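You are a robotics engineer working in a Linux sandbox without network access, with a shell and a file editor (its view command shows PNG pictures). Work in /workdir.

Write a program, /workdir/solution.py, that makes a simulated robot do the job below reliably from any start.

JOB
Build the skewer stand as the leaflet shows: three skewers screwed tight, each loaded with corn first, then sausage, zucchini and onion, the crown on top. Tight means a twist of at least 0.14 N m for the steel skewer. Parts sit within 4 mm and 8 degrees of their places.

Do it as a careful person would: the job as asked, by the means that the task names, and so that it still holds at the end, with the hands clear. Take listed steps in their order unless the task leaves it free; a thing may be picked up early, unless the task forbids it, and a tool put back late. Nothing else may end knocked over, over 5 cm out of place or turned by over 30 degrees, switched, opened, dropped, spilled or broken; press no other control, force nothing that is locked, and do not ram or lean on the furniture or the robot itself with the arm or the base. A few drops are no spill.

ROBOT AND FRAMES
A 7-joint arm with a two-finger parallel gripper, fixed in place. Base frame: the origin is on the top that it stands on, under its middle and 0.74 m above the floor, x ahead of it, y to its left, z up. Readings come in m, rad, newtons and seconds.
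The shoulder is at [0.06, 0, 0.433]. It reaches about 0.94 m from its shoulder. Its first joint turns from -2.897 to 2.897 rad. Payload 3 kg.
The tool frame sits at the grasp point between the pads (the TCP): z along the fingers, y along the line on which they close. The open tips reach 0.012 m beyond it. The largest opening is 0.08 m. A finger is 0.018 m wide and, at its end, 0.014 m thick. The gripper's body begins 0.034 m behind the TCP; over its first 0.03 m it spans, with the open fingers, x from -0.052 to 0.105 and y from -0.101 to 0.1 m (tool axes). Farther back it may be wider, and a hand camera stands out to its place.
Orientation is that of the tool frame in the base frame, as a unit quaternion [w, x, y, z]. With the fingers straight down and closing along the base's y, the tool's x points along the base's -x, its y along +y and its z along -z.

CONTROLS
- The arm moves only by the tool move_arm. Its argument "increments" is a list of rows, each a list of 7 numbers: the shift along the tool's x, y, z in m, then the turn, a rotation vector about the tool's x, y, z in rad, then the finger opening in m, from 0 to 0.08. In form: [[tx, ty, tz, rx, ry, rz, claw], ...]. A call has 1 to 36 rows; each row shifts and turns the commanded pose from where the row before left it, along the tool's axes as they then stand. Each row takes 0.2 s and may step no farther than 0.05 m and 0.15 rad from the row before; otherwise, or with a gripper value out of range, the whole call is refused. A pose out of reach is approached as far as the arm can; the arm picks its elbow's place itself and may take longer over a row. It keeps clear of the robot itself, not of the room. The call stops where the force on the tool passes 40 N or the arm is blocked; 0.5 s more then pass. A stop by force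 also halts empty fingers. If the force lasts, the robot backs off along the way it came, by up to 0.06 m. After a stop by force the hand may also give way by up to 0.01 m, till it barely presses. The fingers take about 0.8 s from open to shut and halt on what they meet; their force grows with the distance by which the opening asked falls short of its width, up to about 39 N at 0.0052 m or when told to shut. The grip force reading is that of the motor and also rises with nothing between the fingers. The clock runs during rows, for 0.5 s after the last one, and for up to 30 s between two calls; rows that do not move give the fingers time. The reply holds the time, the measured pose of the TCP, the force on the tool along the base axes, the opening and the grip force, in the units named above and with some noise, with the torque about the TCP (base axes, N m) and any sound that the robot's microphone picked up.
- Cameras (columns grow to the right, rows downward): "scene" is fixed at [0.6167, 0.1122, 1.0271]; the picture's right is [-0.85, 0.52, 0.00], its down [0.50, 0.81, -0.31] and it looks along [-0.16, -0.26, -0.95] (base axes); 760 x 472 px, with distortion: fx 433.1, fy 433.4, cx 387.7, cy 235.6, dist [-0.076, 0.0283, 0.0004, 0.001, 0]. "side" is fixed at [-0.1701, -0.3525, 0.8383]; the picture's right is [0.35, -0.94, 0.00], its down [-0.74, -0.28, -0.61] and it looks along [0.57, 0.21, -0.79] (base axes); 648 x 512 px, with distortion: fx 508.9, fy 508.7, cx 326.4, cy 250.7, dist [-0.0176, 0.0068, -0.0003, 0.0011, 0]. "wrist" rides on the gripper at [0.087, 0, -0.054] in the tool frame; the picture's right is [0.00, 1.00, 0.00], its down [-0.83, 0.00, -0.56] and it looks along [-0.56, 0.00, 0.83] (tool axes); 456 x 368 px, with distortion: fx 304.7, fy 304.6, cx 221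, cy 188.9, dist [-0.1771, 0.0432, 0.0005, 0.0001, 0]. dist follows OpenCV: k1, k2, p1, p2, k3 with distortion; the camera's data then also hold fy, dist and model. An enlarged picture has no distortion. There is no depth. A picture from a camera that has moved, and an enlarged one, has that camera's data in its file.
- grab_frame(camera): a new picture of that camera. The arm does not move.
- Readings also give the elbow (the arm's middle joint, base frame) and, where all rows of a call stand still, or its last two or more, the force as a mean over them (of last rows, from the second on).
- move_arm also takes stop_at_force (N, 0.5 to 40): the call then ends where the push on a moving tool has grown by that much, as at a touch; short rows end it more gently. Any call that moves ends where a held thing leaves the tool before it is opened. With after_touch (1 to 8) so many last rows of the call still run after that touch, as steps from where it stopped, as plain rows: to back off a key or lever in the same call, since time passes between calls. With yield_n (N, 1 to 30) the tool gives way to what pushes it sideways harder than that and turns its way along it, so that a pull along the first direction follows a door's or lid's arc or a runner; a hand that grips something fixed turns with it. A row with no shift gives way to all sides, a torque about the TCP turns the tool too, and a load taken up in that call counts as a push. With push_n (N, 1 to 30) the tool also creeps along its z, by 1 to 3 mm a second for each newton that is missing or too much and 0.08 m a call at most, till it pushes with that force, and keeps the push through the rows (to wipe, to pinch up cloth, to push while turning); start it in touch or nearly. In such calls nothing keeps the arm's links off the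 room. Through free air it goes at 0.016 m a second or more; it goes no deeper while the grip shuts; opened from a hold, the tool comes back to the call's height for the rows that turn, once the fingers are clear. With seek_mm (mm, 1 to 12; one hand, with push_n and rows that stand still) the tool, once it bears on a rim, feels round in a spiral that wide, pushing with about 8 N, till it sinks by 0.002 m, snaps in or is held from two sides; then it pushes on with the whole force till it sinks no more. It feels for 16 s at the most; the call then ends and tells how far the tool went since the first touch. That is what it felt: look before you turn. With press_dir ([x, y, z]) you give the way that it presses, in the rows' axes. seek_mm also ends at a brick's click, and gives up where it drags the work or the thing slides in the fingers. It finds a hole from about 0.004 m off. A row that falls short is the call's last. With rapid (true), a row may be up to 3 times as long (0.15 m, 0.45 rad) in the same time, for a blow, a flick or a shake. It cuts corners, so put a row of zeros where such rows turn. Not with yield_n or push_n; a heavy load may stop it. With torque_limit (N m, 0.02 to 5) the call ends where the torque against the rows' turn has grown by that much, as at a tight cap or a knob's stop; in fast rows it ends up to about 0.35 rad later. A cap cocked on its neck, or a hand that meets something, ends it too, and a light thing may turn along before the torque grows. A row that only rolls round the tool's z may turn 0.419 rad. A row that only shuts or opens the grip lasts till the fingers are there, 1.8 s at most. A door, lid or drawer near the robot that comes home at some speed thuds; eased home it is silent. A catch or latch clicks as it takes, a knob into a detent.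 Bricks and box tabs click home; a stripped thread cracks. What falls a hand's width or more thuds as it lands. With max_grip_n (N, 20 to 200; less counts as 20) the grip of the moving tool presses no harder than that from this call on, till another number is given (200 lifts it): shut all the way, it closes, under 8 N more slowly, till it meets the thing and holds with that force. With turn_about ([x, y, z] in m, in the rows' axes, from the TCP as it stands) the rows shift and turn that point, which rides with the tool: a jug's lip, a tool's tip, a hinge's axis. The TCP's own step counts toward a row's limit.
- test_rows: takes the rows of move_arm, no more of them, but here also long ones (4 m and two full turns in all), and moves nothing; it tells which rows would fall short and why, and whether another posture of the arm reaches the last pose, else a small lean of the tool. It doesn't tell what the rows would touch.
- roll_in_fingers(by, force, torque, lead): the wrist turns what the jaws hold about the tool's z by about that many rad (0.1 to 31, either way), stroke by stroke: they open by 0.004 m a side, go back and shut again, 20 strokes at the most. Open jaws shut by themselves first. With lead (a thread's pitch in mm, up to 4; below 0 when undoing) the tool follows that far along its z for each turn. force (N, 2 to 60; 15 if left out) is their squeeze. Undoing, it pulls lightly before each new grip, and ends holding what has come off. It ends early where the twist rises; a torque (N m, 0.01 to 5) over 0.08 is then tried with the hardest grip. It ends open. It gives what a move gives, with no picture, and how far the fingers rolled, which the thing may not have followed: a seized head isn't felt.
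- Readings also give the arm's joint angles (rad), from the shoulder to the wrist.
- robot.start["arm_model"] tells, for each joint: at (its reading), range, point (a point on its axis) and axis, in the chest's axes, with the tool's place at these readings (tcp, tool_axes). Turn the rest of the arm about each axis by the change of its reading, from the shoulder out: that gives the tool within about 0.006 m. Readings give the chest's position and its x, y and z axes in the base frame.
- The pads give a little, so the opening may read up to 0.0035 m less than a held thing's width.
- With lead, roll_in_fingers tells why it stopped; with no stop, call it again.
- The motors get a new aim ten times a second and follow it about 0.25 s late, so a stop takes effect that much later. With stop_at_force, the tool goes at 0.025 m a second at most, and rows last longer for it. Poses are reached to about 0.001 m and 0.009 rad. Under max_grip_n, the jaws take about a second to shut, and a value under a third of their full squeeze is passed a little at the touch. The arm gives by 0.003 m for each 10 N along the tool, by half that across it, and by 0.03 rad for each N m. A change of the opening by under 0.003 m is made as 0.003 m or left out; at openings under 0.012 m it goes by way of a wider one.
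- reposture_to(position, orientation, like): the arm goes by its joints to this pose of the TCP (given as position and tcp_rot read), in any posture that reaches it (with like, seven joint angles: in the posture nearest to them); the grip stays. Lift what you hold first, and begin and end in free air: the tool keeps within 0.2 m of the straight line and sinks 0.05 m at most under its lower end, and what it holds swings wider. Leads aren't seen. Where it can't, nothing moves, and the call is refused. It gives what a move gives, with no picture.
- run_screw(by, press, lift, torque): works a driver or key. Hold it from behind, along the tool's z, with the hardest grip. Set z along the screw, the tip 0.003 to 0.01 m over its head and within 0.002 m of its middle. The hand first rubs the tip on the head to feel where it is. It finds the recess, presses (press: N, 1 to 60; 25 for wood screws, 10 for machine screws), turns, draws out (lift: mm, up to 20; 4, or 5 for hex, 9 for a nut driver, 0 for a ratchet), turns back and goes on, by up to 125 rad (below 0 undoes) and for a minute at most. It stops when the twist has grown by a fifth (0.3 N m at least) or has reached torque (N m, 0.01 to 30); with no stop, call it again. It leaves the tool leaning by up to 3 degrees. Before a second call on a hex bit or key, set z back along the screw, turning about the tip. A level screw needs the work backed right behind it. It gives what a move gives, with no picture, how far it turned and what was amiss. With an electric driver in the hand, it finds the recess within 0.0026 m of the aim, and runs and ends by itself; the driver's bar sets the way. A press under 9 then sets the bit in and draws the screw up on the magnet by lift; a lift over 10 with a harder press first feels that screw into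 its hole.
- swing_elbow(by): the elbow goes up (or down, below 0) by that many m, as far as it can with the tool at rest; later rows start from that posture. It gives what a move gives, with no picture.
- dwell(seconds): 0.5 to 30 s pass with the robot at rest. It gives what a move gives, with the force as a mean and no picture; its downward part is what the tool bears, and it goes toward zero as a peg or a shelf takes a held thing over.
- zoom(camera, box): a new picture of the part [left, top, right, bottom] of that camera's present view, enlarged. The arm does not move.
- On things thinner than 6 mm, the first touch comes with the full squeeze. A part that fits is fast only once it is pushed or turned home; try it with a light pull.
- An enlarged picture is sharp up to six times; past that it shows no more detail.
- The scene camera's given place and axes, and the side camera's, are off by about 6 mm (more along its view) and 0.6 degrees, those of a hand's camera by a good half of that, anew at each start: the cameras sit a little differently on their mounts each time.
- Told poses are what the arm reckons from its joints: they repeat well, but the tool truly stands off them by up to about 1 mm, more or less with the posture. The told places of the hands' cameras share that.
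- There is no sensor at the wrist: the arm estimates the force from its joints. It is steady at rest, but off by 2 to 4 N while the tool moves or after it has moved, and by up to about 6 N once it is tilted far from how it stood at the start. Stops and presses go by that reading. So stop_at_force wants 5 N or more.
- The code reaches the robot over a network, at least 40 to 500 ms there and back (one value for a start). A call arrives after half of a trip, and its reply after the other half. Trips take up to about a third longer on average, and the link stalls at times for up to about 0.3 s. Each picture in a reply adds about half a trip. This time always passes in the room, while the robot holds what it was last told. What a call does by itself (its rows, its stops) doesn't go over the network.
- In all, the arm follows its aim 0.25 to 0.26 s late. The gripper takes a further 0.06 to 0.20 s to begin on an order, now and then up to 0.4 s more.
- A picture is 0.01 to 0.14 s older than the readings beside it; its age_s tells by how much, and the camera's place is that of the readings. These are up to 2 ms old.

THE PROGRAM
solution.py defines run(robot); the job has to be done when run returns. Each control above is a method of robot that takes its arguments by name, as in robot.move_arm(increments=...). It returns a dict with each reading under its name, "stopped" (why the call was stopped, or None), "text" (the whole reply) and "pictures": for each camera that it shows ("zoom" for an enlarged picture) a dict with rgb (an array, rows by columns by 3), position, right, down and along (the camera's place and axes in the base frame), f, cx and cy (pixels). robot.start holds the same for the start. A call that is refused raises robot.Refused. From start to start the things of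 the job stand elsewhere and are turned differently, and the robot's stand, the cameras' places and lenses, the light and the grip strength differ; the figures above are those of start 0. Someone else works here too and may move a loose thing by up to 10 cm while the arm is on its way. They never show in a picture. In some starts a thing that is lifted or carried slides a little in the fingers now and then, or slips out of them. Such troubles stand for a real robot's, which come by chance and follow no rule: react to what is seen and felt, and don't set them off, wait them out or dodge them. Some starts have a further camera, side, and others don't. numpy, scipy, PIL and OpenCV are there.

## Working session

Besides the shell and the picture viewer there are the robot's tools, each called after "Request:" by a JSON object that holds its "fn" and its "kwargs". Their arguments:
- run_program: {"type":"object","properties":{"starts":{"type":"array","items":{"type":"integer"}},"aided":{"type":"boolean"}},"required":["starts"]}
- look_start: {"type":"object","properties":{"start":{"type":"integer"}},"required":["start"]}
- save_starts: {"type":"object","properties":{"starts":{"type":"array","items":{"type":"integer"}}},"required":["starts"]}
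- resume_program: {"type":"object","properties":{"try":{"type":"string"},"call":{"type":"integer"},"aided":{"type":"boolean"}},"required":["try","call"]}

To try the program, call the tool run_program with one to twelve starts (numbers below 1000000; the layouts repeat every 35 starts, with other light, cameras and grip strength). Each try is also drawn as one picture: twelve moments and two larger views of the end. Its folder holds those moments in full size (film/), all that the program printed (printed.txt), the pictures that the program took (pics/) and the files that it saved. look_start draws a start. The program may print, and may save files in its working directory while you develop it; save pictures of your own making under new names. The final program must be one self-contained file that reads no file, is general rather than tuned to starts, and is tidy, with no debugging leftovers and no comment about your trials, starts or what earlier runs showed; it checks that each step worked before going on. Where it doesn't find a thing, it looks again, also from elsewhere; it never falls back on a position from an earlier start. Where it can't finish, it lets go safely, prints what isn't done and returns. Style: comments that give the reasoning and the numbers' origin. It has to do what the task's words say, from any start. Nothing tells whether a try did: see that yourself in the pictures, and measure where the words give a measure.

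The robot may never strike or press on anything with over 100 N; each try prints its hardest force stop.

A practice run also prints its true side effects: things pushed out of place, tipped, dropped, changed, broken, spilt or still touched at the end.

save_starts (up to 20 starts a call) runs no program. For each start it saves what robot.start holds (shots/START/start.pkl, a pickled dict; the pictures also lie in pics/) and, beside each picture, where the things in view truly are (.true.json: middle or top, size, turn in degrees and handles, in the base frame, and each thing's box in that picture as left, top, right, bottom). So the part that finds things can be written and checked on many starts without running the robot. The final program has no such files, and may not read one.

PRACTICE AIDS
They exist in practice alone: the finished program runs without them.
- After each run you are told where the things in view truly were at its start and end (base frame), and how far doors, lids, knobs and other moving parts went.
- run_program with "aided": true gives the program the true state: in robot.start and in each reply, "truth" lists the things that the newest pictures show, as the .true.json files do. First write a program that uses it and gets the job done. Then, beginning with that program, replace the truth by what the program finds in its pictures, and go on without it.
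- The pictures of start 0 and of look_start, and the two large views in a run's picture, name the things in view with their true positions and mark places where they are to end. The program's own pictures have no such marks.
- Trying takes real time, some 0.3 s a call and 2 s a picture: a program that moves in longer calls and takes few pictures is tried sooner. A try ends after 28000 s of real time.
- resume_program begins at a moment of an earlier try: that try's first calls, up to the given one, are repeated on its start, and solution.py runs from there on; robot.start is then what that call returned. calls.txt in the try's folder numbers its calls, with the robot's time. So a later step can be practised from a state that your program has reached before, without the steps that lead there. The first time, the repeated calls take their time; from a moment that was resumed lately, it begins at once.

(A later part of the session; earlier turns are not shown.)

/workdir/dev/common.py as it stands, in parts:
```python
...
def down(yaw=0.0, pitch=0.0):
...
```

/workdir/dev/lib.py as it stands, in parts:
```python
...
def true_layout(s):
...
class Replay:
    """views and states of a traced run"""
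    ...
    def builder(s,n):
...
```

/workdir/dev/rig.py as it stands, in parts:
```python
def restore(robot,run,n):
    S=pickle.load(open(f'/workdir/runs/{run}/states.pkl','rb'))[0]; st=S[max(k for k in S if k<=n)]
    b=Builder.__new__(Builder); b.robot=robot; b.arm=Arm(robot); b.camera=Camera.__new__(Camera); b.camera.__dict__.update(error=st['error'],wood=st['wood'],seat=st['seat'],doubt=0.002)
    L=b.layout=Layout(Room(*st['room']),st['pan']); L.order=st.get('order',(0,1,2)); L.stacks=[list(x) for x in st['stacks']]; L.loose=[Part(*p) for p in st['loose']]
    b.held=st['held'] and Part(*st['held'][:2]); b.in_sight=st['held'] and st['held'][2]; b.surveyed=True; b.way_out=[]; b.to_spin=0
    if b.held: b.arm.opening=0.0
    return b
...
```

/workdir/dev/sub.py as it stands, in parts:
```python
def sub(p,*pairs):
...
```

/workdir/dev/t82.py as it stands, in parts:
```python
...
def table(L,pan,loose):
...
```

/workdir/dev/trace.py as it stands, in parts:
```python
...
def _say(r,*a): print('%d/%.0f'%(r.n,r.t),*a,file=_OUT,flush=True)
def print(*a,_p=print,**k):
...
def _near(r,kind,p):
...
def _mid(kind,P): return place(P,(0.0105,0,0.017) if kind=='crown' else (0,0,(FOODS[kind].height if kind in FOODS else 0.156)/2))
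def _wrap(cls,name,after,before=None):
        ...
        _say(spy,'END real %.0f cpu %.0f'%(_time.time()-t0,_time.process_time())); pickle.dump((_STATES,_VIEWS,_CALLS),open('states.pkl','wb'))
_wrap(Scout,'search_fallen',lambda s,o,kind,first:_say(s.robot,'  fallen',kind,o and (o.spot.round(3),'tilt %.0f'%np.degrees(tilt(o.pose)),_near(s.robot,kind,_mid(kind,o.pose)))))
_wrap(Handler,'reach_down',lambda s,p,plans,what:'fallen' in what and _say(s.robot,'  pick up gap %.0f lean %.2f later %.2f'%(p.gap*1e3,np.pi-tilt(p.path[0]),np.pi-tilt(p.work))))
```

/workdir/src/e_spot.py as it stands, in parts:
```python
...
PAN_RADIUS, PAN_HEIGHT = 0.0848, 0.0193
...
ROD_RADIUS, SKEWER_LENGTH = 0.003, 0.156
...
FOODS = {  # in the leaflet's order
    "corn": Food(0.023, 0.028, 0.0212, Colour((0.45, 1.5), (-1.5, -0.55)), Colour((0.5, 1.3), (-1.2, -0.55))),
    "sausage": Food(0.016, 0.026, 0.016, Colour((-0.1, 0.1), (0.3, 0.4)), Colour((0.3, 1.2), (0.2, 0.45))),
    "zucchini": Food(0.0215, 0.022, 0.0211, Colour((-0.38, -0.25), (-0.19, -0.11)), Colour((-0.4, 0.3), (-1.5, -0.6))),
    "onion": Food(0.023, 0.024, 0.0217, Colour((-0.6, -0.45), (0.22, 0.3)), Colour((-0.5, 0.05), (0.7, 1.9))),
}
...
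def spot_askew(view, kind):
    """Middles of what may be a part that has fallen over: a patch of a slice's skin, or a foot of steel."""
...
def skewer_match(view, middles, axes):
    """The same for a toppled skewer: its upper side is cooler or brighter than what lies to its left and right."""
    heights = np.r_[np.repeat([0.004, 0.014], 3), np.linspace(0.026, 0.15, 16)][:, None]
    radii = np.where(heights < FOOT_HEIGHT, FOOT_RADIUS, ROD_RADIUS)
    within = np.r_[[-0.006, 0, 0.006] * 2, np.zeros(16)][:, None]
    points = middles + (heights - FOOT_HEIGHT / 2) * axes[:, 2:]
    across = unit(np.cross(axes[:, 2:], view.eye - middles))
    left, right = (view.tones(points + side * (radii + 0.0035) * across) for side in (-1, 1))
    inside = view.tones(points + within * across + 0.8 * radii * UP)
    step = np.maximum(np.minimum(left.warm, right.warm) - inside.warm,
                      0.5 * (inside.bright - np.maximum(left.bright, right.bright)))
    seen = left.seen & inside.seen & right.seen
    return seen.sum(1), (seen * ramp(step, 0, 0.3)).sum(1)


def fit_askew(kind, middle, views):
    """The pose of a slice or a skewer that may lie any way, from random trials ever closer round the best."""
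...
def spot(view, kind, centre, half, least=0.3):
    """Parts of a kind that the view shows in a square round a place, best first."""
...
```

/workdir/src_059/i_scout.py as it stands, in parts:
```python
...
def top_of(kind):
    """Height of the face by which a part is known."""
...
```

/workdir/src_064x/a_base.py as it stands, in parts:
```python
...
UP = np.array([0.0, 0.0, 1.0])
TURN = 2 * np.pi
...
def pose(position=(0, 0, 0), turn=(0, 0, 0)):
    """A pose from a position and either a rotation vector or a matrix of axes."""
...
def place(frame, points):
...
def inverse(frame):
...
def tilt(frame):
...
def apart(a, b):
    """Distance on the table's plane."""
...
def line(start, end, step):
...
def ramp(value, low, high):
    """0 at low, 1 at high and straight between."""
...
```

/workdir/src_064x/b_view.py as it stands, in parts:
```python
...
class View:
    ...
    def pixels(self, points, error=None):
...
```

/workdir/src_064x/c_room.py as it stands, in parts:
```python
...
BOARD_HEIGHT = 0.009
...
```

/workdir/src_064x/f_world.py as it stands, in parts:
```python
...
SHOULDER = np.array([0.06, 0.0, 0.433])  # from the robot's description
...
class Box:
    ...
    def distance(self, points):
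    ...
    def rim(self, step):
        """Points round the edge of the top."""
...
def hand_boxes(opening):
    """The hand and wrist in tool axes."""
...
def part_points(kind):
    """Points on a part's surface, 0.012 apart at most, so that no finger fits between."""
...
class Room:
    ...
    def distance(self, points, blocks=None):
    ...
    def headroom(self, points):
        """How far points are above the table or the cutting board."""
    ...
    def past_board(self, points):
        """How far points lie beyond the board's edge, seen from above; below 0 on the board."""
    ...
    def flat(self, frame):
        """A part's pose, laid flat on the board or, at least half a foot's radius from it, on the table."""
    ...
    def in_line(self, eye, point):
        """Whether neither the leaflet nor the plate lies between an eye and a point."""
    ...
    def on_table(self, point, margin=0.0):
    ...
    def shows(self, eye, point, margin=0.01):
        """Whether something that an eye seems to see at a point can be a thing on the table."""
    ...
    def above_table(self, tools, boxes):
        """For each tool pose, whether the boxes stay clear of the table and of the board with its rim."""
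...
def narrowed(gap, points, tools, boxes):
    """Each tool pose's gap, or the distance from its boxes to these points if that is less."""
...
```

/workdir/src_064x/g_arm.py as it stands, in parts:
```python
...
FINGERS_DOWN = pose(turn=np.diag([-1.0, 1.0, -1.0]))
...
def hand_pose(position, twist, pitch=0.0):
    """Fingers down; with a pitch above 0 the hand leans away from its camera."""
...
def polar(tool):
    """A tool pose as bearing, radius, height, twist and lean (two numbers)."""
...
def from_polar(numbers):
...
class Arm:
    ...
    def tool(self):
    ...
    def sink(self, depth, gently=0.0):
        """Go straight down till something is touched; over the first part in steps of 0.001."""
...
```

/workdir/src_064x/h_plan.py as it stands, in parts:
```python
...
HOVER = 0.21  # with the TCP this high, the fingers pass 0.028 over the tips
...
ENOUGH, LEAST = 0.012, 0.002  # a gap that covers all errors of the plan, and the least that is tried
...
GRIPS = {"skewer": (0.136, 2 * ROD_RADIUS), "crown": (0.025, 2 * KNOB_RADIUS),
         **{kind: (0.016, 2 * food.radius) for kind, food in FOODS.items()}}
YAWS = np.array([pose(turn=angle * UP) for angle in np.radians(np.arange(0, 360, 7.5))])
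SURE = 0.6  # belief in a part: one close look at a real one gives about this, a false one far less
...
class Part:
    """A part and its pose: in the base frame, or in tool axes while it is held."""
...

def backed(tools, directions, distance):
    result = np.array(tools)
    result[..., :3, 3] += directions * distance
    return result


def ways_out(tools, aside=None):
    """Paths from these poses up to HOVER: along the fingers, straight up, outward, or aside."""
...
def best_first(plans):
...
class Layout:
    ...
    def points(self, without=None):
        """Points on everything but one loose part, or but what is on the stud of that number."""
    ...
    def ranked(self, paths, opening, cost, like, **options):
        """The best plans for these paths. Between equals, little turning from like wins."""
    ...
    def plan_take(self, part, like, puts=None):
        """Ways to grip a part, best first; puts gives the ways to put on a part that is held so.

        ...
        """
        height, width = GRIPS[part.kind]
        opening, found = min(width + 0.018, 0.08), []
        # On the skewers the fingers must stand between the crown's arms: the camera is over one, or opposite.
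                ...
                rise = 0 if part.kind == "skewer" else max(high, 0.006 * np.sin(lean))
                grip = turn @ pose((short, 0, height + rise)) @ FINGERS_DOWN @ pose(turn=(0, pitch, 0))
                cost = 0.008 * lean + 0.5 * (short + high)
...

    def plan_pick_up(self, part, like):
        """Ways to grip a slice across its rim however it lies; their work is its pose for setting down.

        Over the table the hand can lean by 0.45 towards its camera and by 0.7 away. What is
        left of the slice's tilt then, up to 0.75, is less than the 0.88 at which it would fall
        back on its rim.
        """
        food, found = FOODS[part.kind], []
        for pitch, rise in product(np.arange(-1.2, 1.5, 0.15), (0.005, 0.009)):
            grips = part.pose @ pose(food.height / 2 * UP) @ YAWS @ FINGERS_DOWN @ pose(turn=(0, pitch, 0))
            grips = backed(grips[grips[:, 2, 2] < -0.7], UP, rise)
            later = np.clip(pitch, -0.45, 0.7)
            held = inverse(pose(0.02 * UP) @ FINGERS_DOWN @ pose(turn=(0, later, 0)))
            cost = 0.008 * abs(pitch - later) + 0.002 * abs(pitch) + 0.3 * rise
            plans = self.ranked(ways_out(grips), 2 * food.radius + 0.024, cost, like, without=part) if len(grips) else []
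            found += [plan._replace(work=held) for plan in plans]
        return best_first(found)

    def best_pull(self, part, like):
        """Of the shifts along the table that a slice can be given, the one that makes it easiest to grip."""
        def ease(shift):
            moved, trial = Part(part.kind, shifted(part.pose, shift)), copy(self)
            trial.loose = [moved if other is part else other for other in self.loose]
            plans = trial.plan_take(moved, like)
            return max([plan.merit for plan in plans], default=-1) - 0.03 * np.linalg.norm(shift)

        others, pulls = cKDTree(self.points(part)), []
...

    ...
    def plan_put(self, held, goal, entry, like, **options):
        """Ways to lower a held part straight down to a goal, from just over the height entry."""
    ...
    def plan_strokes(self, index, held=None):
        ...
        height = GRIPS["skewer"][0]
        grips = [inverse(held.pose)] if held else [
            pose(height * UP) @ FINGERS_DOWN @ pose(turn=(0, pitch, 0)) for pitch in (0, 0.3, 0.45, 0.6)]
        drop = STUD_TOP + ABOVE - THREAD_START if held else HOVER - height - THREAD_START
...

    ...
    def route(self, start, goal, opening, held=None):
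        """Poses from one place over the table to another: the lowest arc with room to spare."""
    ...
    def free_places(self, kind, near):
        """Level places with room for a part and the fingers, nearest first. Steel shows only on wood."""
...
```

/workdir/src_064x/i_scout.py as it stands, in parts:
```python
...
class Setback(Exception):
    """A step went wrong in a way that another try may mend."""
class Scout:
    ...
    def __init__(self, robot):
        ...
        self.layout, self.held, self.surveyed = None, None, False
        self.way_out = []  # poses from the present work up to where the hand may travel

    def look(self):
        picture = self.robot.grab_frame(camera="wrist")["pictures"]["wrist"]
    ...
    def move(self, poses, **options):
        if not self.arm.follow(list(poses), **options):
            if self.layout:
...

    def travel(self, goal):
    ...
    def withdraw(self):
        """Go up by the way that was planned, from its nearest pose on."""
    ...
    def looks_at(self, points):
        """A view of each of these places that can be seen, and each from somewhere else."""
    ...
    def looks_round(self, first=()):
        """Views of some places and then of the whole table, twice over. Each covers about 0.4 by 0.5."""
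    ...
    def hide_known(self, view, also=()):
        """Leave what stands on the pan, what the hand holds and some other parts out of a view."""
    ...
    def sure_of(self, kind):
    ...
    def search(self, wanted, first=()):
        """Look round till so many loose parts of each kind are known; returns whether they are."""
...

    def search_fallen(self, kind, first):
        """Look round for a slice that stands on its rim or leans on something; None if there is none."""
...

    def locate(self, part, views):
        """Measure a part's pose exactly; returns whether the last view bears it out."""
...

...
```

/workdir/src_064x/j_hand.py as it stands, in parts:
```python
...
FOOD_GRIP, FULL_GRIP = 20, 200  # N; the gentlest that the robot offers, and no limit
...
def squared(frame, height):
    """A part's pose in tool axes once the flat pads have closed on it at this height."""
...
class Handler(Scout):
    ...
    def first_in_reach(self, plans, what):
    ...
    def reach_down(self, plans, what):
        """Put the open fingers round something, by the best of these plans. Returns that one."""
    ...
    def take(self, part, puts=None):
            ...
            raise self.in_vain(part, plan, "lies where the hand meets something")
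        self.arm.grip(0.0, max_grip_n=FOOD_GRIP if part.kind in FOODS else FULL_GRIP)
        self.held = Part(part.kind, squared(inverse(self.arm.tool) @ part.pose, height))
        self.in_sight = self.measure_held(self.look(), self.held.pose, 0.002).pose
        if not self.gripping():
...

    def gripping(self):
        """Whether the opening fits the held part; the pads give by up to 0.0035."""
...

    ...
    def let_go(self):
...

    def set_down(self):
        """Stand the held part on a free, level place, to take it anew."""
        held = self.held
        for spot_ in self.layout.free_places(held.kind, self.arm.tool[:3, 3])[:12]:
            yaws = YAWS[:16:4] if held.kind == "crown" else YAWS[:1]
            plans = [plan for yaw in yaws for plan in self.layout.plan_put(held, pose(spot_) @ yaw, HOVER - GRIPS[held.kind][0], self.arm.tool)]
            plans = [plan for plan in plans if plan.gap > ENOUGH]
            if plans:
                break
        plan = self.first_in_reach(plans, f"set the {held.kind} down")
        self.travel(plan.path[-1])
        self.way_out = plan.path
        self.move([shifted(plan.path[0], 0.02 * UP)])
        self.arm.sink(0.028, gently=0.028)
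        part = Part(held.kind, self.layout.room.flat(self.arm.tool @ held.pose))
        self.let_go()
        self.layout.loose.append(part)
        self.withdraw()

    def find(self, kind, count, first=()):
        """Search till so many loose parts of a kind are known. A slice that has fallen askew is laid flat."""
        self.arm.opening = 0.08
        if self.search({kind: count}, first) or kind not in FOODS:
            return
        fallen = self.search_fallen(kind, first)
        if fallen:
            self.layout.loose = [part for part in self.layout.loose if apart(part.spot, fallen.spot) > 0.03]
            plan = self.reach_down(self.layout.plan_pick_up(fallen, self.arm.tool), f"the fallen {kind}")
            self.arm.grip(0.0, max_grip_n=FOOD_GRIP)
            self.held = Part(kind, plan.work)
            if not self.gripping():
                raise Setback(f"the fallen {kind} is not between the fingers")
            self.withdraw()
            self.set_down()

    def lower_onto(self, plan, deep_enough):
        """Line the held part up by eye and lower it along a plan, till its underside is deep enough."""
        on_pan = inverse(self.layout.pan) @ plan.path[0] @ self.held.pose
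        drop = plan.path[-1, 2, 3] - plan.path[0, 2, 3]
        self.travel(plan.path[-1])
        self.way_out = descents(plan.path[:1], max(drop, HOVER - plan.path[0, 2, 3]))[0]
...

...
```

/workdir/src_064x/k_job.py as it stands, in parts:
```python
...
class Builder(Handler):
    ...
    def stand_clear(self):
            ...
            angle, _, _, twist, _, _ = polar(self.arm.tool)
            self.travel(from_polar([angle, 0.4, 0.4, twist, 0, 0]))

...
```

```bash
cd /workdir/dev && python3 - <<'EOF'
from sub import sub
sub('src/e_spot.py','(seen * ramp(step, 0, 0.3)).sum(1)','(seen * (points[..., 2] > 0) * ramp(step, 0, 0.3)).sum(1)')
sub('src/i_scout.py',('    def search_fallen','    def locate(self'),'''    def suspects(self, kind, first):
        """Places where views of the whole table show what may be a part that has fallen over."""
        tried = []
        for view in self.looks_round(first):
            for middle in spot_askew(self.hide_known(view, self.sure_of(kind)), kind):
                if self.layout.room.shows(view.eye, middle) and all(apart(middle, other) > 0.03 for other in tried):
                    tried.append(middle)
                    yield middle

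    def examine(self, kind, middle):
        """The part of this kind that three views show about here, however it lies; None if there is none."""
        others = [part for part in self.layout.loose if part.belief >= SURE and apart(part.spot, middle) > 0.03]
        views = [self.hide_known(view, others) for view in self.looks_at([middle] * 3)]
        found = fit_askew(kind, middle, views) if len(views) > 1 else None
        return Part(kind, found.pose) if found and found.support > 0.7 and found.count > 35 else None

''')
EOF
OMP_NUM_THREADS=1 python3 t107.py
cat > t109.py <<'EOF'
# support of fit_askew at all candidates (true and false) in recorded views; views chosen as three near, distinct ones
from lib import *
import sys
def pick(C,P):
    ok=[]
    for n,v in C:
        q=v.pixels(P)
        if 60<q[0]<396 and 50<q[1]<290 and (P-v.eye)@v.pose[:3,2]>0 and np.linalg.norm(v.eye-P)<0.5 and b.layout.room.in_line(v.eye,P): ok.append((np.linalg.norm(v.eye-P),n,v))
    V=[]
    for d,n,v in sorted(ok,key=lambda e:e[0]):
        if all(np.linalg.norm(v.eye-w.eye)>0.1 for _,w in V) and len(V)<3: V.append((n,v))
    return V
for run,kind,P,n0 in (('064_start100','skewer',(0.137,-0.395,0.014),231),('064_start104','skewer',(0.395,-0.008,0.014),74),('064_start104','skewer',(0.356,-0.086,0.014),249),('064_start111','skewer',(0.085,-0.43,0.014),133)):
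    R=Replay(run); b=R.builder(n0+40); P=np.array(P)
    sure=[p for p in b.layout.loose if p.belief>0.6 and apart(p.spot,P)>0.04]
    ns=[n for n,*_ in R.views if n0<n<n0+45]
    C=[(n,R.view(n,b)) for n in ns]; tried=[]
    for n in ns:
        v=b.hide_known(R.view(n,b),[p for p in sure if p.kind==kind])
        for m in spot_askew(v,kind):
            if b.layout.room.shows(v.eye,m) and all(apart(m,o)>0.03 for o in tried):
                tried.append(m); V=pick(C,m)
                if len(V)<2: print('  ',n,m.round(3),'few views'); continue
                W=[b.hide_known(R.view(k,b),[p for p in sure if apart(p.spot,m)>0.03]) for k,_ in V]
                F=fit_askew(kind,m,W); near=min(sure,key=lambda p:apart(p.spot,m))
                print('  ',n,m.round(3),'TRUE' if apart(m,P)<0.025 else '','%s %.0f pan %.0f'%(near.kind,apart(near.spot,m)*1e3,apart(m,b.layout.pan[:3,3])*1e3),len(V),'sup %.2f n %d tilt %.0f'%(F.support,F.count,np.degrees(tilt(F.pose))))
    print(run,len(tried))
EOF
OMP_NUM_THREADS=1 python3 t109.py
```

```text
064_start100 7 0.8 [ 136.2 -394.9   12.2  139.  -459.4   38.3   67.6  -87.7   88.9   57. ] sd [0.8 1.1 2.7 0.9 2.4 2.6 3.1 1.4 3.  5.2] None
064_start104 5 0.8 [395.   -8.4  14.7 383.6  58.2  29.2  77.5  99.8 100.   66. ] sd [0.6 0.8 1.5 0.4 1.  1.5 1.4 0.4 0.  0. ] (0.384, 0.061, 0.031, 77)
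064_start104 7 0.8 [ 356.3  -86.5   12.4  394.3 -131.3   45.6   60.8  -49.3   89.3   45. ] sd [1.7 1.4 1.9 1.3 6.8 5.6 6.2 7.  4.7 7. ] None
064_start111 9 0.8 [  85.2 -429.1   16.5  151.2 -446.8    8.9   96.6  -15.2   99.6   56. ] sd [1.  1.2 2.5 0.9 0.7 1.5 1.1 0.7 0.6 5. ] (0.15, -0.448, 0.009, 95)
   233 [ 0.448 -0.42   0.014]  onion 46 pan 143 3 sup 0.38 n 9 tilt 21
   233 [ 0.136 -0.399  0.014] TRUE crown 324 pan 177 3 sup 0.88 n 62 tilt 70
   233 [ 0.295 -0.12   0.014]  crown 38 pan 258 3 sup 0.81 n 2 tilt 144
   233 [ 0.235 -0.141  0.014]  crown 49 pan 249 3 sup 0.29 n 13 tilt 137
   235 [ 0.341 -0.501  0.014]  onion 181 pan 127 2 sup 1.00 n 22 tilt 25
   235 [-0.082 -0.273  0.014]  crown 386 pan 408 3 sup 0.33 n 47 tilt 67
   237 [ 0.251 -0.073  0.014]  crown 30 pan 311 3 sup 0.27 n 1 tilt 150
   237 [ 0.605 -0.199  0.014]  corn 58 pan 343 3 sup 0.26 n 13 tilt 16
   237 [ 0.458 -0.364  0.014]  sausage 35 pan 146 3 sup 0.36 n 17 tilt 32
   237 [ 0.563 -0.202  0.014]  zucchini 56 pan 306 3 sup 0.20 n 31 tilt 60
   237 [ 0.542 -0.343  0.014]  onion 75 pan 232 3 sup 0.07 n 8 tilt 150
   243 [ 0.524 -0.195  0.014]  zucchini 68 pan 280 2 sup 0.00 n 0 tilt 89
   245 [ 0.647 -0.204  0.014]  corn 41 pan 377 3 sup 0.46 n 32 tilt 78
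   245 [ 0.443 -0.498  0.014] few views
   247 [ 0.463 -0.219  0.014]  zucchini 97 pan 219 3 sup 0.38 n 41 tilt 83
   247 [ 0.598 -0.6    0.014] few views
   247 [ 0.601 -0.531  0.014] few views
   249 [ 0.649 -0.296  0.014]  corn 52 pan 346 3 sup 0.00 n 1 tilt 160
   249 [ 0.463 -0.293  0.014]  sausage 36 pan 173 2 sup 0.64 n 11 tilt 40
   251 [ 0.13  -0.499  0.014]  onion 371 pan 219 3 sup 0.51 n 54 tilt 21
   253 [-0.045 -0.097  0.014] few views
   255 [ 0.26  -0.505  0.014]  onion 252 pan 138 3 sup 0.34 n 51 tilt 99
   259 [ 0.454 -0.468  0.014]  onion 82 pan 168 2 sup 0.68 n 34 tilt 40
   263 [ 0.528 -0.5    0.014] few views
   271 [ 0.168 -0.508  0.014]  onion 337 pan 194 3 sup 0.50 n 60 tilt 80
   271 [ 0.21  -0.505  0.014]  onion 297 pan 163 3 sup 0.48 n 66 tilt 17
   271 [ 0.489 -0.394  0.014]  onion 5 pan 178 3 sup 0.54 n 53 tilt 27
   271 [ 0.039 -0.091  0.014] few views
   275 [ 0.635 -0.467  0.014]  onion 73 pan 335 3 sup 0.41 n 25 tilt 61
   275 [ 0.305 -0.503  0.014] few views
064_start100 30
   76 [ 0.395 -0.005  0.014] TRUE sausage 73 pan 139 3 sup 1.00 n 66 tilt 77
   76 [0.245 0.007 0.014]  crown 32 pan 142 3 sup 0.77 n 5 tilt 123
   76 [ 0.26  -0.05   0.014]  crown 38 pan 184 3 sup 0.46 n 5 tilt 131
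   76 [0.395 0.244 0.014]  zucchini 26 pan 140 2 sup 0.79 n 29 tilt 41
   76 [0.572 0.286 0.014]  corn 63 pan 293 3 sup 0.00 n 0 tilt 155
   76 [0.482 0.157 0.014]  onion 72 pan 155 3 sup 0.24 n 26 tilt 68
   76 [0.38  0.133 0.014]  zucchini 127 pan 50 3 sup 0.78 n 58 tilt 97
   76 [0.536 0.103 0.014]  onion 53 pan 205 3 sup 0.33 n 46 tilt 38
   76 [0.641 0.124 0.014]  onion 67 pan 309 2 sup 0.41 n 31 tilt 24
   78 [ 0.202 -0.025  0.014]  crown 31 pan 194 3 sup 0.25 n 13 tilt 44
   78 [0.541 0.329 0.014]  corn 50 pan 296 3 sup 0.01 n 2 tilt 17
   78 [ 0.382 -0.187  0.014]  skewer 77 pan 310 3 sup 0.31 n 45 tilt 58
   78 [ 0.535 -0.034  0.014] few views
   80 [ 0.445 -0.128  0.014]  sausage 90 pan 272 3 sup 0.49 n 35 tilt 25
   84 [0.465 0.272 0.014]  corn 48 pan 203 3 sup 0.00 n 0 tilt 32
   84 [0.429 0.215 0.014]  zucchini 40 pan 137 3 sup 0.47 n 13 tilt 74
   86 [0.709 0.139 0.014] few views
   86 [0.592 0.073 0.014]  onion 87 pan 264 2 sup 0.89 n 22 tilt 14
   88 [0.459 0.195 0.014]  zucchini 72 pan 148 3 sup 0.25 n 31 tilt 55
   88 [0.507 0.351 0.014]  corn 61 pan 290 3 sup 0.00 n 9 tilt 59
   88 [0.498 0.048 0.014]  onion 14 pan 181 3 sup 0.53 n 45 tilt 26
   91 [0.551 0.153 0.014]  onion 56 pan 222 3 sup 0.03 n 2 tilt 26
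   91 [0.629 0.294 0.014]  corn 71 pan 345 3 sup 0.00 n 9 tilt 96
   95 [ 0.488 -0.082  0.014] few views
   97 [0.299 0.158 0.014]  zucchini 155 pan 51 3 sup 0.46 n 66 tilt 9
   102 [0.239 0.114 0.014]  crown 137 pan 94 3 sup 0.23 n 56 tilt 72
   102 [0.389 0.087 0.014]  onion 121 pan 65 3 sup 0.63 n 66 tilt 94
   102 [0.395 0.033 0.014]  sausage 97 pan 106 3 sup 0.71 n 66 tilt 74
   105 [0.658 0.088 0.014] few views
   107 [0.472 0.326 0.014]  corn 52 pan 250 3 sup 0.01 n 8 tilt 94
   117 [0.531 0.376 0.014]  zucchini 66 pan 325 3 sup 0.35 n 44 tilt 66
064_start104 31
   251 [0.573 0.065 0.014]  onion 73 pan 249 3 sup 0.63 n 29 tilt 14
   251 [0.51  0.053 0.014]  onion 11 pan 192 3 sup 0.50 n 58 tilt 38
   251 [ 0.201 -0.031  0.014]  crown 34 pan 199 2 sup 0.77 n 2 tilt 57
   251 [ 0.261 -0.052  0.014]  crown 38 pan 185 3 sup 0.85 n 2 tilt 141
   251 [ 0.36  -0.091  0.014] TRUE skewer 92 pan 213 3 sup 0.89 n 58 tilt 59
   251 [0.246 0.011 0.014]  crown 38 pan 137 3 sup 0.38 n 6 tilt 30
   251 [0.537 0.23  0.014]  onion 24 pan 234 3 sup 0.26 n 47 tilt 39
   251 [0.363 0.128 0.014]  zucchini 139 pan 34 3 sup 0.80 n 52 tilt 96
   253 [0.541 0.327 0.014]  corn 48 pan 296 2 sup 0.00 n 0 tilt 157
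   253 [0.394 0.252 0.014]  zucchini 25 pan 147 2 sup 0.63 n 44 tilt 40
   253 [ 0.535 -0.033  0.014] few views
   253 [ 0.385 -0.186  0.014]  sausage 160 pan 311 3 sup 0.62 n 33 tilt 42
   253 [ 0.424 -0.141  0.014]  sausage 104 pan 277 3 sup 0.57 n 44 tilt 38
   253 [0.394 0.024 0.014]  skewer 37 pan 116 3 sup 0.99 n 48 tilt 81
   259 [0.467 0.274 0.014]  corn 46 pan 207 3 sup 0.35 n 15 tilt 52
   259 [0.431 0.214 0.014]  zucchini 42 pan 139 3 sup 0.47 n 19 tilt 76
   261 [0.71  0.139 0.014] few views
   263 [0.506 0.348 0.014]  corn 57 pan 288 3 sup 0.11 n 10 tilt 57
   263 [0.461 0.195 0.014]  zucchini 73 pan 151 3 sup 0.00 n 3 tilt 122
   269 [0.493 0.144 0.014]  onion 75 pan 165 3 sup 0.26 n 37 tilt 84
   271 [ 0.491 -0.082  0.014] few views
   278 [0.236 0.115 0.014]  crown 140 pan 94 3 sup 0.19 n 52 tilt 34
   278 [0.374 0.082 0.014]  skewer 98 pan 58 3 sup 0.86 n 44 tilt 98
   281 [0.656 0.088 0.014] few views
   283 [0.472 0.327 0.014]  corn 52 pan 251 3 sup 0.16 n 41 tilt 80
   288 [0.542 0.281 0.014]  corn 33 pan 266 3 sup 0.00 n 0 tilt 162
064_start104 26
   135 [-0.042 -0.298  0.014]  crown 32 pan 272 3 sup 0.26 n 9 tilt 150
   135 [ 0.087 -0.43   0.014] TRUE skewer 119 pan 157 3 sup 1.00 n 60 tilt 94
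   135 [-0.015 -0.358  0.014]  crown 43 pan 240 3 sup 0.37 n 12 tilt 36
   135 [ 0.018 -0.307  0.014]  crown 34 pan 212 3 sup 0.46 n 5 tilt 150
   135 [ 0.351 -0.244  0.014]  onion 62 pan 167 3 sup 0.34 n 27 tilt 90
   137 [ 0.128 -0.503  0.014]  skewer 148 pan 177 3 sup 0.51 n 66 tilt 38
   137 [ 0.077 -0.5    0.014]  skewer 97 pan 207 3 sup 0.39 n 66 tilt 102
   137 [ 0.035 -0.494  0.014]  skewer 55 pan 235 3 sup 0.35 n 66 tilt 98
   140 [ 0.033 -0.667  0.014] few views
   143 [-0.19  -0.291  0.014] few views
   143 [ 0.017 -0.615  0.014] few views
   145 [ 0.239 -0.498  0.014] few views
   145 [ 0.353 -0.213  0.014]  onion 83 pan 191 3 sup 0.47 n 36 tilt 77
   145 [ 0.401 -0.288  0.014]  onion 8 pan 188 2 sup 0.74 n 33 tilt 21
   145 [-0.01  -0.108  0.014] few views
   147 [ 0.419 -0.344  0.014]  corn 40 pan 195 2 sup 0.39 n 4 tilt 59
   147 [ 0.473 -0.197  0.014]  onion 42 pan 294 2 sup 0.47 n 7 tilt 19
   149 [ 0.55  -0.319  0.014]  zucchini 33 pan 328 2 sup 0.66 n 16 tilt 7
   149 [ 0.58  -0.556  0.014] few views
   149 [ 0.361 -0.319  0.014]  corn 55 pan 142 3 sup 0.39 n 32 tilt 62
   149 [ 0.433 -0.247  0.014]  onion 42 pan 235 2 sup 0.41 n 2 tilt 23
   151 [ 0.388 -0.502  0.014] few views
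   158 [ 0.416 -0.412  0.014]  corn 53 pan 200 3 sup 0.27 n 4 tilt 46
   158 [ 0.356 -0.385  0.014]  corn 35 pan 135 3 sup 0.31 n 20 tilt 45
   163 [ 0.031 -0.081  0.014] few views
   173 [ 0.049 -0.635  0.014] few views
   173 [ 0.025 -0.545  0.014]  skewer 75 pan 276 3 sup 0.35 n 46 tilt 26
064_start111 27
```

```bash
cd /workdir/dev && python3 - <<'EOF'
from sub import sub
sub('src/h_plan.py',('    def plan_pick_up','    def best_pull'),'''    def plan_pick_up(self, part, like):
        """Ways to grip a fallen part, best first; their work is its pose in the hand for setting down.

        Low over the table the hand can lean by 0.45 towards its camera and by 0.7 away. What
        is left of a slice's tilt then, up to 0.75, is less than the 0.88 at which it would fall
        back on its rim. A skewer is held higher up, where the hand can lean all the way, yet
        as near to its heavy foot as may be.
        """
        opening, found = GRIPS[part.kind][1] + 0.024, []
        hand, rod = hand_boxes(opening), line((0, 0, 0), SKEWER_LENGTH * UP, 0.004)
        heights = [top_of(part.kind) / 2] if part.kind in FOODS else (0.05, 0.075, 0.1, GRIPS["skewer"][0])
        for height, pitch in product(heights, np.arange(-1.2, 1.5, 0.15)):
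            grip = later = grip_at(height, pitch)
            if part.kind in FOODS:
                later = grip_at(0.02, np.clip(pitch, -0.45, 0.7))
            elif narrowed(np.ones(1), rod, grip[None], hand) < 0.006 or not self.room.above_table(grip[None], hand):
                continue
            grips = part.pose @ YAWS @ grip
            grips = grips[grips[:, 2, 2] < -0.7]
            for rise in (0.002, 0.005, 0.007, 0.009) if len(grips) else ():
                cost = 0.008 * tilt(inverse(later) @ grip) + 0.002 * abs(pitch) + 0.3 * rise + 0.05 * height
                plans = self.ranked(ways_out(backed(grips, UP, rise)), opening, cost, like, without=part)
                found += [plan._replace(work=inverse(later)) for plan in plans]
        return best_first(found)

''',
'''def backed(tools''','''def grip_at(height, pitch):
    """The hand on a part's axis, in that part's axes."""
    return pose(height * UP) @ FINGERS_DOWN @ pose(turn=(0, pitch, 0))


def backed(tools''',
'''grip = turn @ pose((short, 0, height + rise)) @ FINGERS_DOWN @ pose(turn=(0, pitch, 0))''','''grip = turn @ pose((short, 0, 0)) @ grip_at(height + rise, pitch)''',
'''        grips = [inverse(held.pose)] if held else [
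            pose(height * UP) @ FINGERS_DOWN @ pose(turn=(0, pitch, 0)) for pitch in (0, 0.3, 0.45, 0.6)]''','''        grips = [inverse(held.pose)] if held else [grip_at(height, pitch) for pitch in (0, 0.3, 0.45, 0.6)]''')
sub('src/j_hand.py',('    def set_down','    def lower_onto'),'''    def set_down(self):
        """Stand the held part on a free, level place, to take it anew."""
        held, layout = self.held, self.layout
        entry = HOVER - inverse(held.pose)[2, 3]
        for where in layout.free_places(held.kind, self.arm.tool[:3, 3])[:12]:
            goals = pose(where) @ (YAWS[:16:4] if held.kind == "crown" else YAWS[:1])
            plans = [plan for goal in goals for plan in layout.plan_put(held, goal, entry, self.arm.tool)
                     if plan.gap > ENOUGH]
            if plans:
                break
        plan = self.first_in_reach(plans, f"set the {held.kind} down")
        self.travel(plan.path[-1])
        self.way_out = plan.path
        if self.arm.sink(entry - 0.012):
            self.arm.sink(0.028, gently=0.028)
        layout.loose.append(Part(held.kind, layout.room.flat(self.arm.tool @ held.pose)))
        self.let_go()
        self.withdraw()

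    def stand_up(self, fallen):
        """Pick up a part that has fallen over, or into the pan, and stand it on the table."""
        self.layout.loose = [part for part in self.layout.loose if apart(part.spot, fallen.spot) > 0.03]
        plan = self.reach_down(self.layout.plan_pick_up(fallen, self.arm.tool), f"the fallen {fallen.kind}")
        self.grasp(Part(fallen.kind, plan.work))
        if not self.gripping():
            self.mirages.append(fallen.spot)
            raise Setback(f"the fallen {fallen.kind} is not between the fingers")
        self.withdraw()
        self.set_down()

    def find(self, kind, count, first=()):
        """Search till so many loose parts of a kind are known.

        One that has fallen over is not found that way, or is mistaken for an upright one.
        """
        self.arm.opening, known = 0.08, self.sure_of(kind)
        complete = self.search({kind: count}, first)
        if kind == "crown":  # it rights itself, with its three wide arms
            return None
        for part in [part for part in self.sure_of(kind) if part not in known]:
            seen = self.examine(kind, part.spot + top_of(kind) / 2 * UP)
            if seen and tilt(seen.pose) > 0.35:  # propped on the board, a slice leans by up to 0.25
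                return self.stand_up(seen)
        for seen in filter(None, (self.examine(kind, middle) for middle in [] if complete else self.suspects(kind, first))):
            return self.stand_up(seen)

''',
'''        self.arm.grip(0.0, max_grip_n=FOOD_GRIP if part.kind in FOODS else FULL_GRIP)
        self.held = Part(part.kind, squared(inverse(self.arm.tool) @ part.pose, height))
''','''        self.grasp(Part(part.kind, squared(inverse(self.arm.tool) @ part.pose, GRIPS[part.kind][0])))
''','''        height, width = GRIPS[part.kind]
        if not self.arm.follow''','''        if not self.arm.follow''',
'''    def gripping(self):''','''    def grasp(self, held):
        self.arm.grip(0.0, max_grip_n=FOOD_GRIP if held.kind in FOODS else FULL_GRIP)
        self.held = held

    def gripping(self):''')
sub('src/i_scout.py','''        tried = []
        for view in self.looks_round(first):''','''        tried = list(self.mirages)
        for view in self.looks_round(first):''','''where the hand may travel
''','''where the hand may travel
        self.mirages = []  # places where the fingers found nothing of a part that seemed to lie there
''')
EOF
grep -n "grip_force\|def grip" ../src/*.py; grep -h "held o" ../runs/064_start100/trace.txt | head -3
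```

```text
../src/g_arm.py:107:    def grip(self, opening, **options):
../src/h_plan.py:39:def grip_at(height, pitch):
../src/j_hand.py:108:    def gripping(self):
../src/j_hand.py:206:        elif not self.held and self.arm.reading["grip_force"] > 5:
93/148   held o 0.0056 ref-est [0.  0.2 0. ] now-ref [-0.6  0.2 -0. ] 0.0 deg s0.98 true-est [-0.1  0.7 -0. ] tilt 0
162/289   held o 0.0056 ref-est [ 0.1 -0.3  0. ] now-ref [0.2 0.5 0. ] 0.0 deg s0.92 true-est [ 0.2 -0.1  0.4] tilt 0
```

```bash
cd /workdir/dev && python3 - <<'EOF'
from sub import sub
sub('src/j_hand.py',('    def find(self','    def lower_onto'),'''    def find(self, kind, count, first=()):
        """Search till so many loose parts of a kind are known, and stand up a slice or skewer that is down.

        The search misses such a one, or takes it for upright; so all that it newly finds is examined.
        """
        self.arm.opening, known = 0.08, self.sure_of(kind)
        suspects = [] if self.search({kind: count}, first) else self.suspects(kind, first)
        fresh = [part.spot + top_of(kind) / 2 * UP for part in self.sure_of(kind) if part not in known]
        for middle in chain(fresh, suspects) if kind != "crown" else ():
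            seen = self.examine(kind, middle)
            # Propped on the board's edge, a slice leans by up to 0.25 and can be taken as usual.
            if seen and (tilt(seen.pose) > 0.35 or all(apart(seen.spot, part.spot) > 0.02 for part in self.sure_of(kind))):
                self.stand_up(seen)
                break

''')
sub('src/i_scout.py','''        found = fit_askew(kind, middle, views) if len(views) > 1 else None
        return Part(kind, found.pose) if found and found.support > 0.7 and found.count > 35 else None
''','''        if len(views) > 1:
            found = fit_askew(kind, middle, views)
            # Real ones match by 0.85 or more. Bright edges can match a skewer's thin rod by 0.75.
            if found.support > (0.7 if kind in FOODS else 0.8) and found.count > 35:
                return Part(kind, found.pose)
        return None
''')
sub('src/k_job.py','''            self.travel(from_polar([angle, 0.4, 0.4, twist, 0, 0]))''','''            self.travel(from_polar([angle, 0.4, 0.4, np.clip(twist, -0.5, 1.0), 0, 0]))''')
sub('dev/trace.py',('_wrap(Scout,\'search_fallen\'','_wrap(Handler,\'reach_down\''),'''_wrap(Scout,'examine',lambda s,o,kind,m:_say(s.robot,'  examine',kind,m.round(3),o and (o.spot.round(3),'tilt %.0f'%np.degrees(tilt(o.pose)),_near(s.robot,kind,_mid(kind,o.pose)))))
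''')
sub('dev/rig.py','b.way_out=[];','b.way_out=[]; b.mirages=[];')
EOF
cat > t110.py <<'EOF'
# toppled skewers at random places: is there a grip, and a way to set it down?
from lib import *
import time,sys
rng=np.random.default_rng(int(sys.argv[1])); res=[]
for trial in range(40):
    s=int(rng.integers(35)); lay=true_layout(s); sk=[p for p in lay.loose if p.kind=='skewer']; gone=sk[rng.integers(3)]; lay.loose.remove(gone)
    tree=cKDTree(lay.points())
    for _ in range(1000):
        u=rng.random(); foot=gone.spot*(1-u)+lay.pan[:3,3]*u+rng.normal(size=3)*(0.05,0.05,0); foot[2]=0.0135+BOARD_HEIGHT*(lay.room.past_board(foot)<0); a=rng.random()*TURN
        P=pose(foot,a*UP)@pose(turn=(0,np.radians(94.2),0))@pose(-0.009*UP); pts=place(P,part_points('skewer'))
        if tree.query(pts)[0].min()>0.004 and lay.room.distance(pts).min()>0 and apart(pts,lay.pan[:3,3]).min()>PAN_RADIUS and lay.room.headroom(pts).min()>-0.002 and lay.room.on_table(foot): break
    t0=time.time(); like=hand_pose(foot+0.3*UP,0); plans=lay.plan_pick_up(Part('skewer',P),like); t1=time.time()
    if not plans: print(s,foot.round(2),'none; dist to room %.3f'%lay.room.distance(pts).min(),'r %.2f'%apart(foot,SHOULDER)); res.append(0); continue
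    p=plans[0]; held=Part('skewer',p.work); entry=HOVER-inverse(held.pose)[2,3]; Q=[]
    for k,w in enumerate(lay.free_places('skewer',p.path[-1][:3,3])[:12]):
        Q=[q for q in lay.plan_put(held,pose(w),entry,p.path[-1]) if q.gap>ENOUGH]
        if Q: break
    G=[round(lay.route(p.path[-1],q.path[-1],0.006,held).gap*1e3) for q in Q[:4]]
    g=inverse(p.work); print(s,foot.round(2),'gap %.0f lean %.2f s %.3f later %.2f rise %.0f'%(p.gap*1e3,np.pi-tilt(p.path[0]),g[2,3],np.arctan2(g[2,0],-g[2,2]),(p.path[0]-P@g)[2,3]*1e3),'| put',k,Q and (polar(Q[0].path[0]).round(2),'%.0f'%(Q[0].merit*1e3)),G,'%.1fs'%(t1-t0)); res.append(1+bool(G and max(G)>2))
print(np.bincount(res))
EOF
OMP_NUM_THREADS=1 python3 t110.py 0
```

```text
29 [ 0.18 -0.41  0.01] gap 6 lean 0.32 s 0.050 later 1.35 rise 9 | put 0 (array([-1.74,  0.36,  0.05, -0.36,  0.  ,  1.35]), '13') [30] 0.5s
17 [ 0.42 -0.13  0.01] none; dist to room 0.011 r 0.38Traceback (most recent call last):
  File "/workdir/dev/t110.py", line 6, in <module>
    s=int(rng.integers(35)); lay=true_layout(s); sk=[p for p in lay.loose if p.kind=='skewer']; gone=sk[rng.integers(3)]; lay.loose.remove(gone)
                                                                                                     ~~^^^^^^^^^^^^^^^^^
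IndexError: list index out of range
```

```bash
cd /workdir/dev && sed -i 's/sk\[rng.integers(3)\]/sk[rng.integers(len(sk))]/' t110.py && OMP_NUM_THREADS=1 python3 t110.py 0
```

```text
29 [ 0.18 -0.41  0.01] gap 6 lean 0.32 s 0.050 later 1.35 rise 9 | put 0 (array([-1.74,  0.36,  0.05, -0.36,  0.  ,  1.35]), '13') [30] 0.6s
17 [ 0.42 -0.13  0.01] none; dist to room 0.011 r 0.38
13 [ 0.   -0.48  0.01] gap 24 lean 0.44 s 0.050 later 1.20 rise 7 | put 1 (array([-1.82,  0.37,  0.05, -0.02,  0.  ,  1.2 ]), '14') [25, 26, 19, 17] 0.7s
2 [ 0.36 -0.06  0.01] gap 6 lean 0.59 s 0.075 later -1.05 rise 9 | put 0 (array([ 0.74,  0.45,  0.08,  2.4 ,  0.  , -1.05]), '14') [30, 30, 30, 30] 0.7s
33 [0.31 0.11 0.01] none; dist to room 0.146 r 0.27
27 [0.39 0.01 0.01] none; dist to room 0.116 r 0.33
23 [ 0.02 -0.39  0.01] gap 30 lean 0.44 s 0.050 later 1.20 rise 7 | put 9 (array([ 0.08,  0.36,  0.05, -0.87, -0.  ,  1.2 ]), '14') [30, 30, 30, 29] 0.8s
17 [ 0.37 -0.12  0.01] gap 15 lean 0.59 s 0.075 later -1.05 rise 9 | put 1 (array([-0.84,  0.36,  0.08,  2.28,  0.  , -1.05]), '12') [30] 0.7s
9 [ 0.2  -0.45  0.01] gap 2 lean 0.14 s 0.100 later 1.50 rise 9 | put 0 (array([-1.65,  0.36,  0.1 , -0.31,  0.  ,  1.5 ]), '13') [19] 0.5s
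5 [0.45 0.02 0.01] none; dist to room 0.081 r 0.39
19 [ 0.36 -0.06  0.01] gap 18 lean 0.59 s 0.075 later -1.05 rise 9 | put 2 (array([ 0.73,  0.36,  0.08,  2.41,  0.  , -1.05]), '13') [30, 30, 30, 30] 0.6s
20 [ 0.07 -0.35  0.01] none; dist to room 0.083 r 0.35
2 [ 0.38 -0.14  0.01] none; dist to room 0.066 r 0.35
26 [ 0.21 -0.34  0.01] gap 30 lean 0.29 s 0.050 later 1.35 rise 7 | put 6 (array([ 0.08,  0.39,  0.05,  1.1 , -0.  ,  1.35]), '14') [30, 30, 30, 30] 0.7s
33 [ 0.41 -0.08  0.01] none; dist to room 0.040 r 0.36
24 [ 0.13 -0.21  0.01] none; dist to room 0.054 r 0.22
25 [0.37 0.21 0.01] none; dist to room 0.106 r 0.38
23 [ 0.16 -0.4   0.01] none; dist to room 0.035 r 0.42
15 [ 0.37 -0.26  0.01] none; dist to room 0.041 r 0.41
18 [ 0.16 -0.44  0.01] none; dist to room 0.047 r 0.45
28 [ 0.13 -0.4   0.01] none; dist to room 0.089 r 0.41
4 [ 0.2  -0.25  0.01] none; dist to room 0.093 r 0.28
33 [ 0.32 -0.04  0.01] gap 4 lean 0.59 s 0.075 later -1.05 rise 9 | put 0 (array([ 0.94,  0.41,  0.08,  1.55,  0.  , -1.05]), '13') [30, 30, 30, 30] 0.6s
22 [ 0.38 -0.18  0.01] gap 12 lean 0.29 s 0.050 later 1.35 rise 7 | put 0 (array([-0.9 ,  0.38,  0.05,  1.94, -0.  ,  1.35]), '14') [30] 0.6s
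31 [ 0.13 -0.36  0.01] none; dist to room 0.125 r 0.37
10 [ 0.11 -0.37  0.01] gap 13 lean 0.29 s 0.050 later 1.35 rise 7 | put 0 (array([-1.74,  0.36,  0.05,  2.  , -0.  ,  1.35]), '13') [22, 22] 0.6s
9 [ 0.09 -0.4   0.01] gap 14 lean 0.29 s 0.050 later 1.35 rise 7 | put 2 (array([-1.72,  0.39,  0.05,  1.99, -0.  ,  1.35]), '13') [30] 0.7s
33 [ 0.39 -0.01  0.01] none; dist to room 0.092 r 0.33
8 [0.27 0.23 0.01] gap 15 lean 0.29 s 0.050 later 1.35 rise 7 | put 0 (array([0.  , 0.36, 0.05, 1.96, 0.  , 1.35]), '13') [30] 0.6s
26 [ 0.23 -0.33  0.01] gap 5 lean 0.14 s 0.075 later 1.50 rise 7 | put 0 (array([0.08, 0.39, 0.08, 2.02, 0.  , 1.5 ]), '14') [30, 30, 30, 30] 0.6s
9 [ 0.18 -0.45  0.01] none; dist to room 0.040 r 0.46
24 [ 0.03 -0.38  0.01] none; dist to room 0.032 r 0.39
4 [ 0.28 -0.33  0.01] none; dist to room 0.010 r 0.40
18 [ 0.05 -0.4   0.01] gap 30 lean 0.44 s 0.050 later 1.20 rise 7 | put 1 (array([-1.82,  0.37,  0.05,  1.82,  0.  ,  1.2 ]), '15') [30, 27, 23, 30] 0.7s
18 [ 0.17 -0.45  0.01] none; dist to room 0.030 r 0.47
2 [ 0.32 -0.22  0.01] none; dist to room 0.070 r 0.34
0 [ 0.25 -0.39  0.01] none; dist to room 0.001 r 0.44
19 [ 0.47 -0.11  0.01] none; dist to room 0.002 r 0.42
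19 [ 0.38 -0.03  0.01] none; dist to room 0.108 r 0.32
12 [ 0.09 -0.45  0.01] gap 24 lean 0.14 s 0.075 later 1.50 rise 7 | put 0 (array([-1.65,  0.36,  0.07, -0.31,  0.  ,  1.5 ]), '14') [23] 0.6s
[24  0 16]
```

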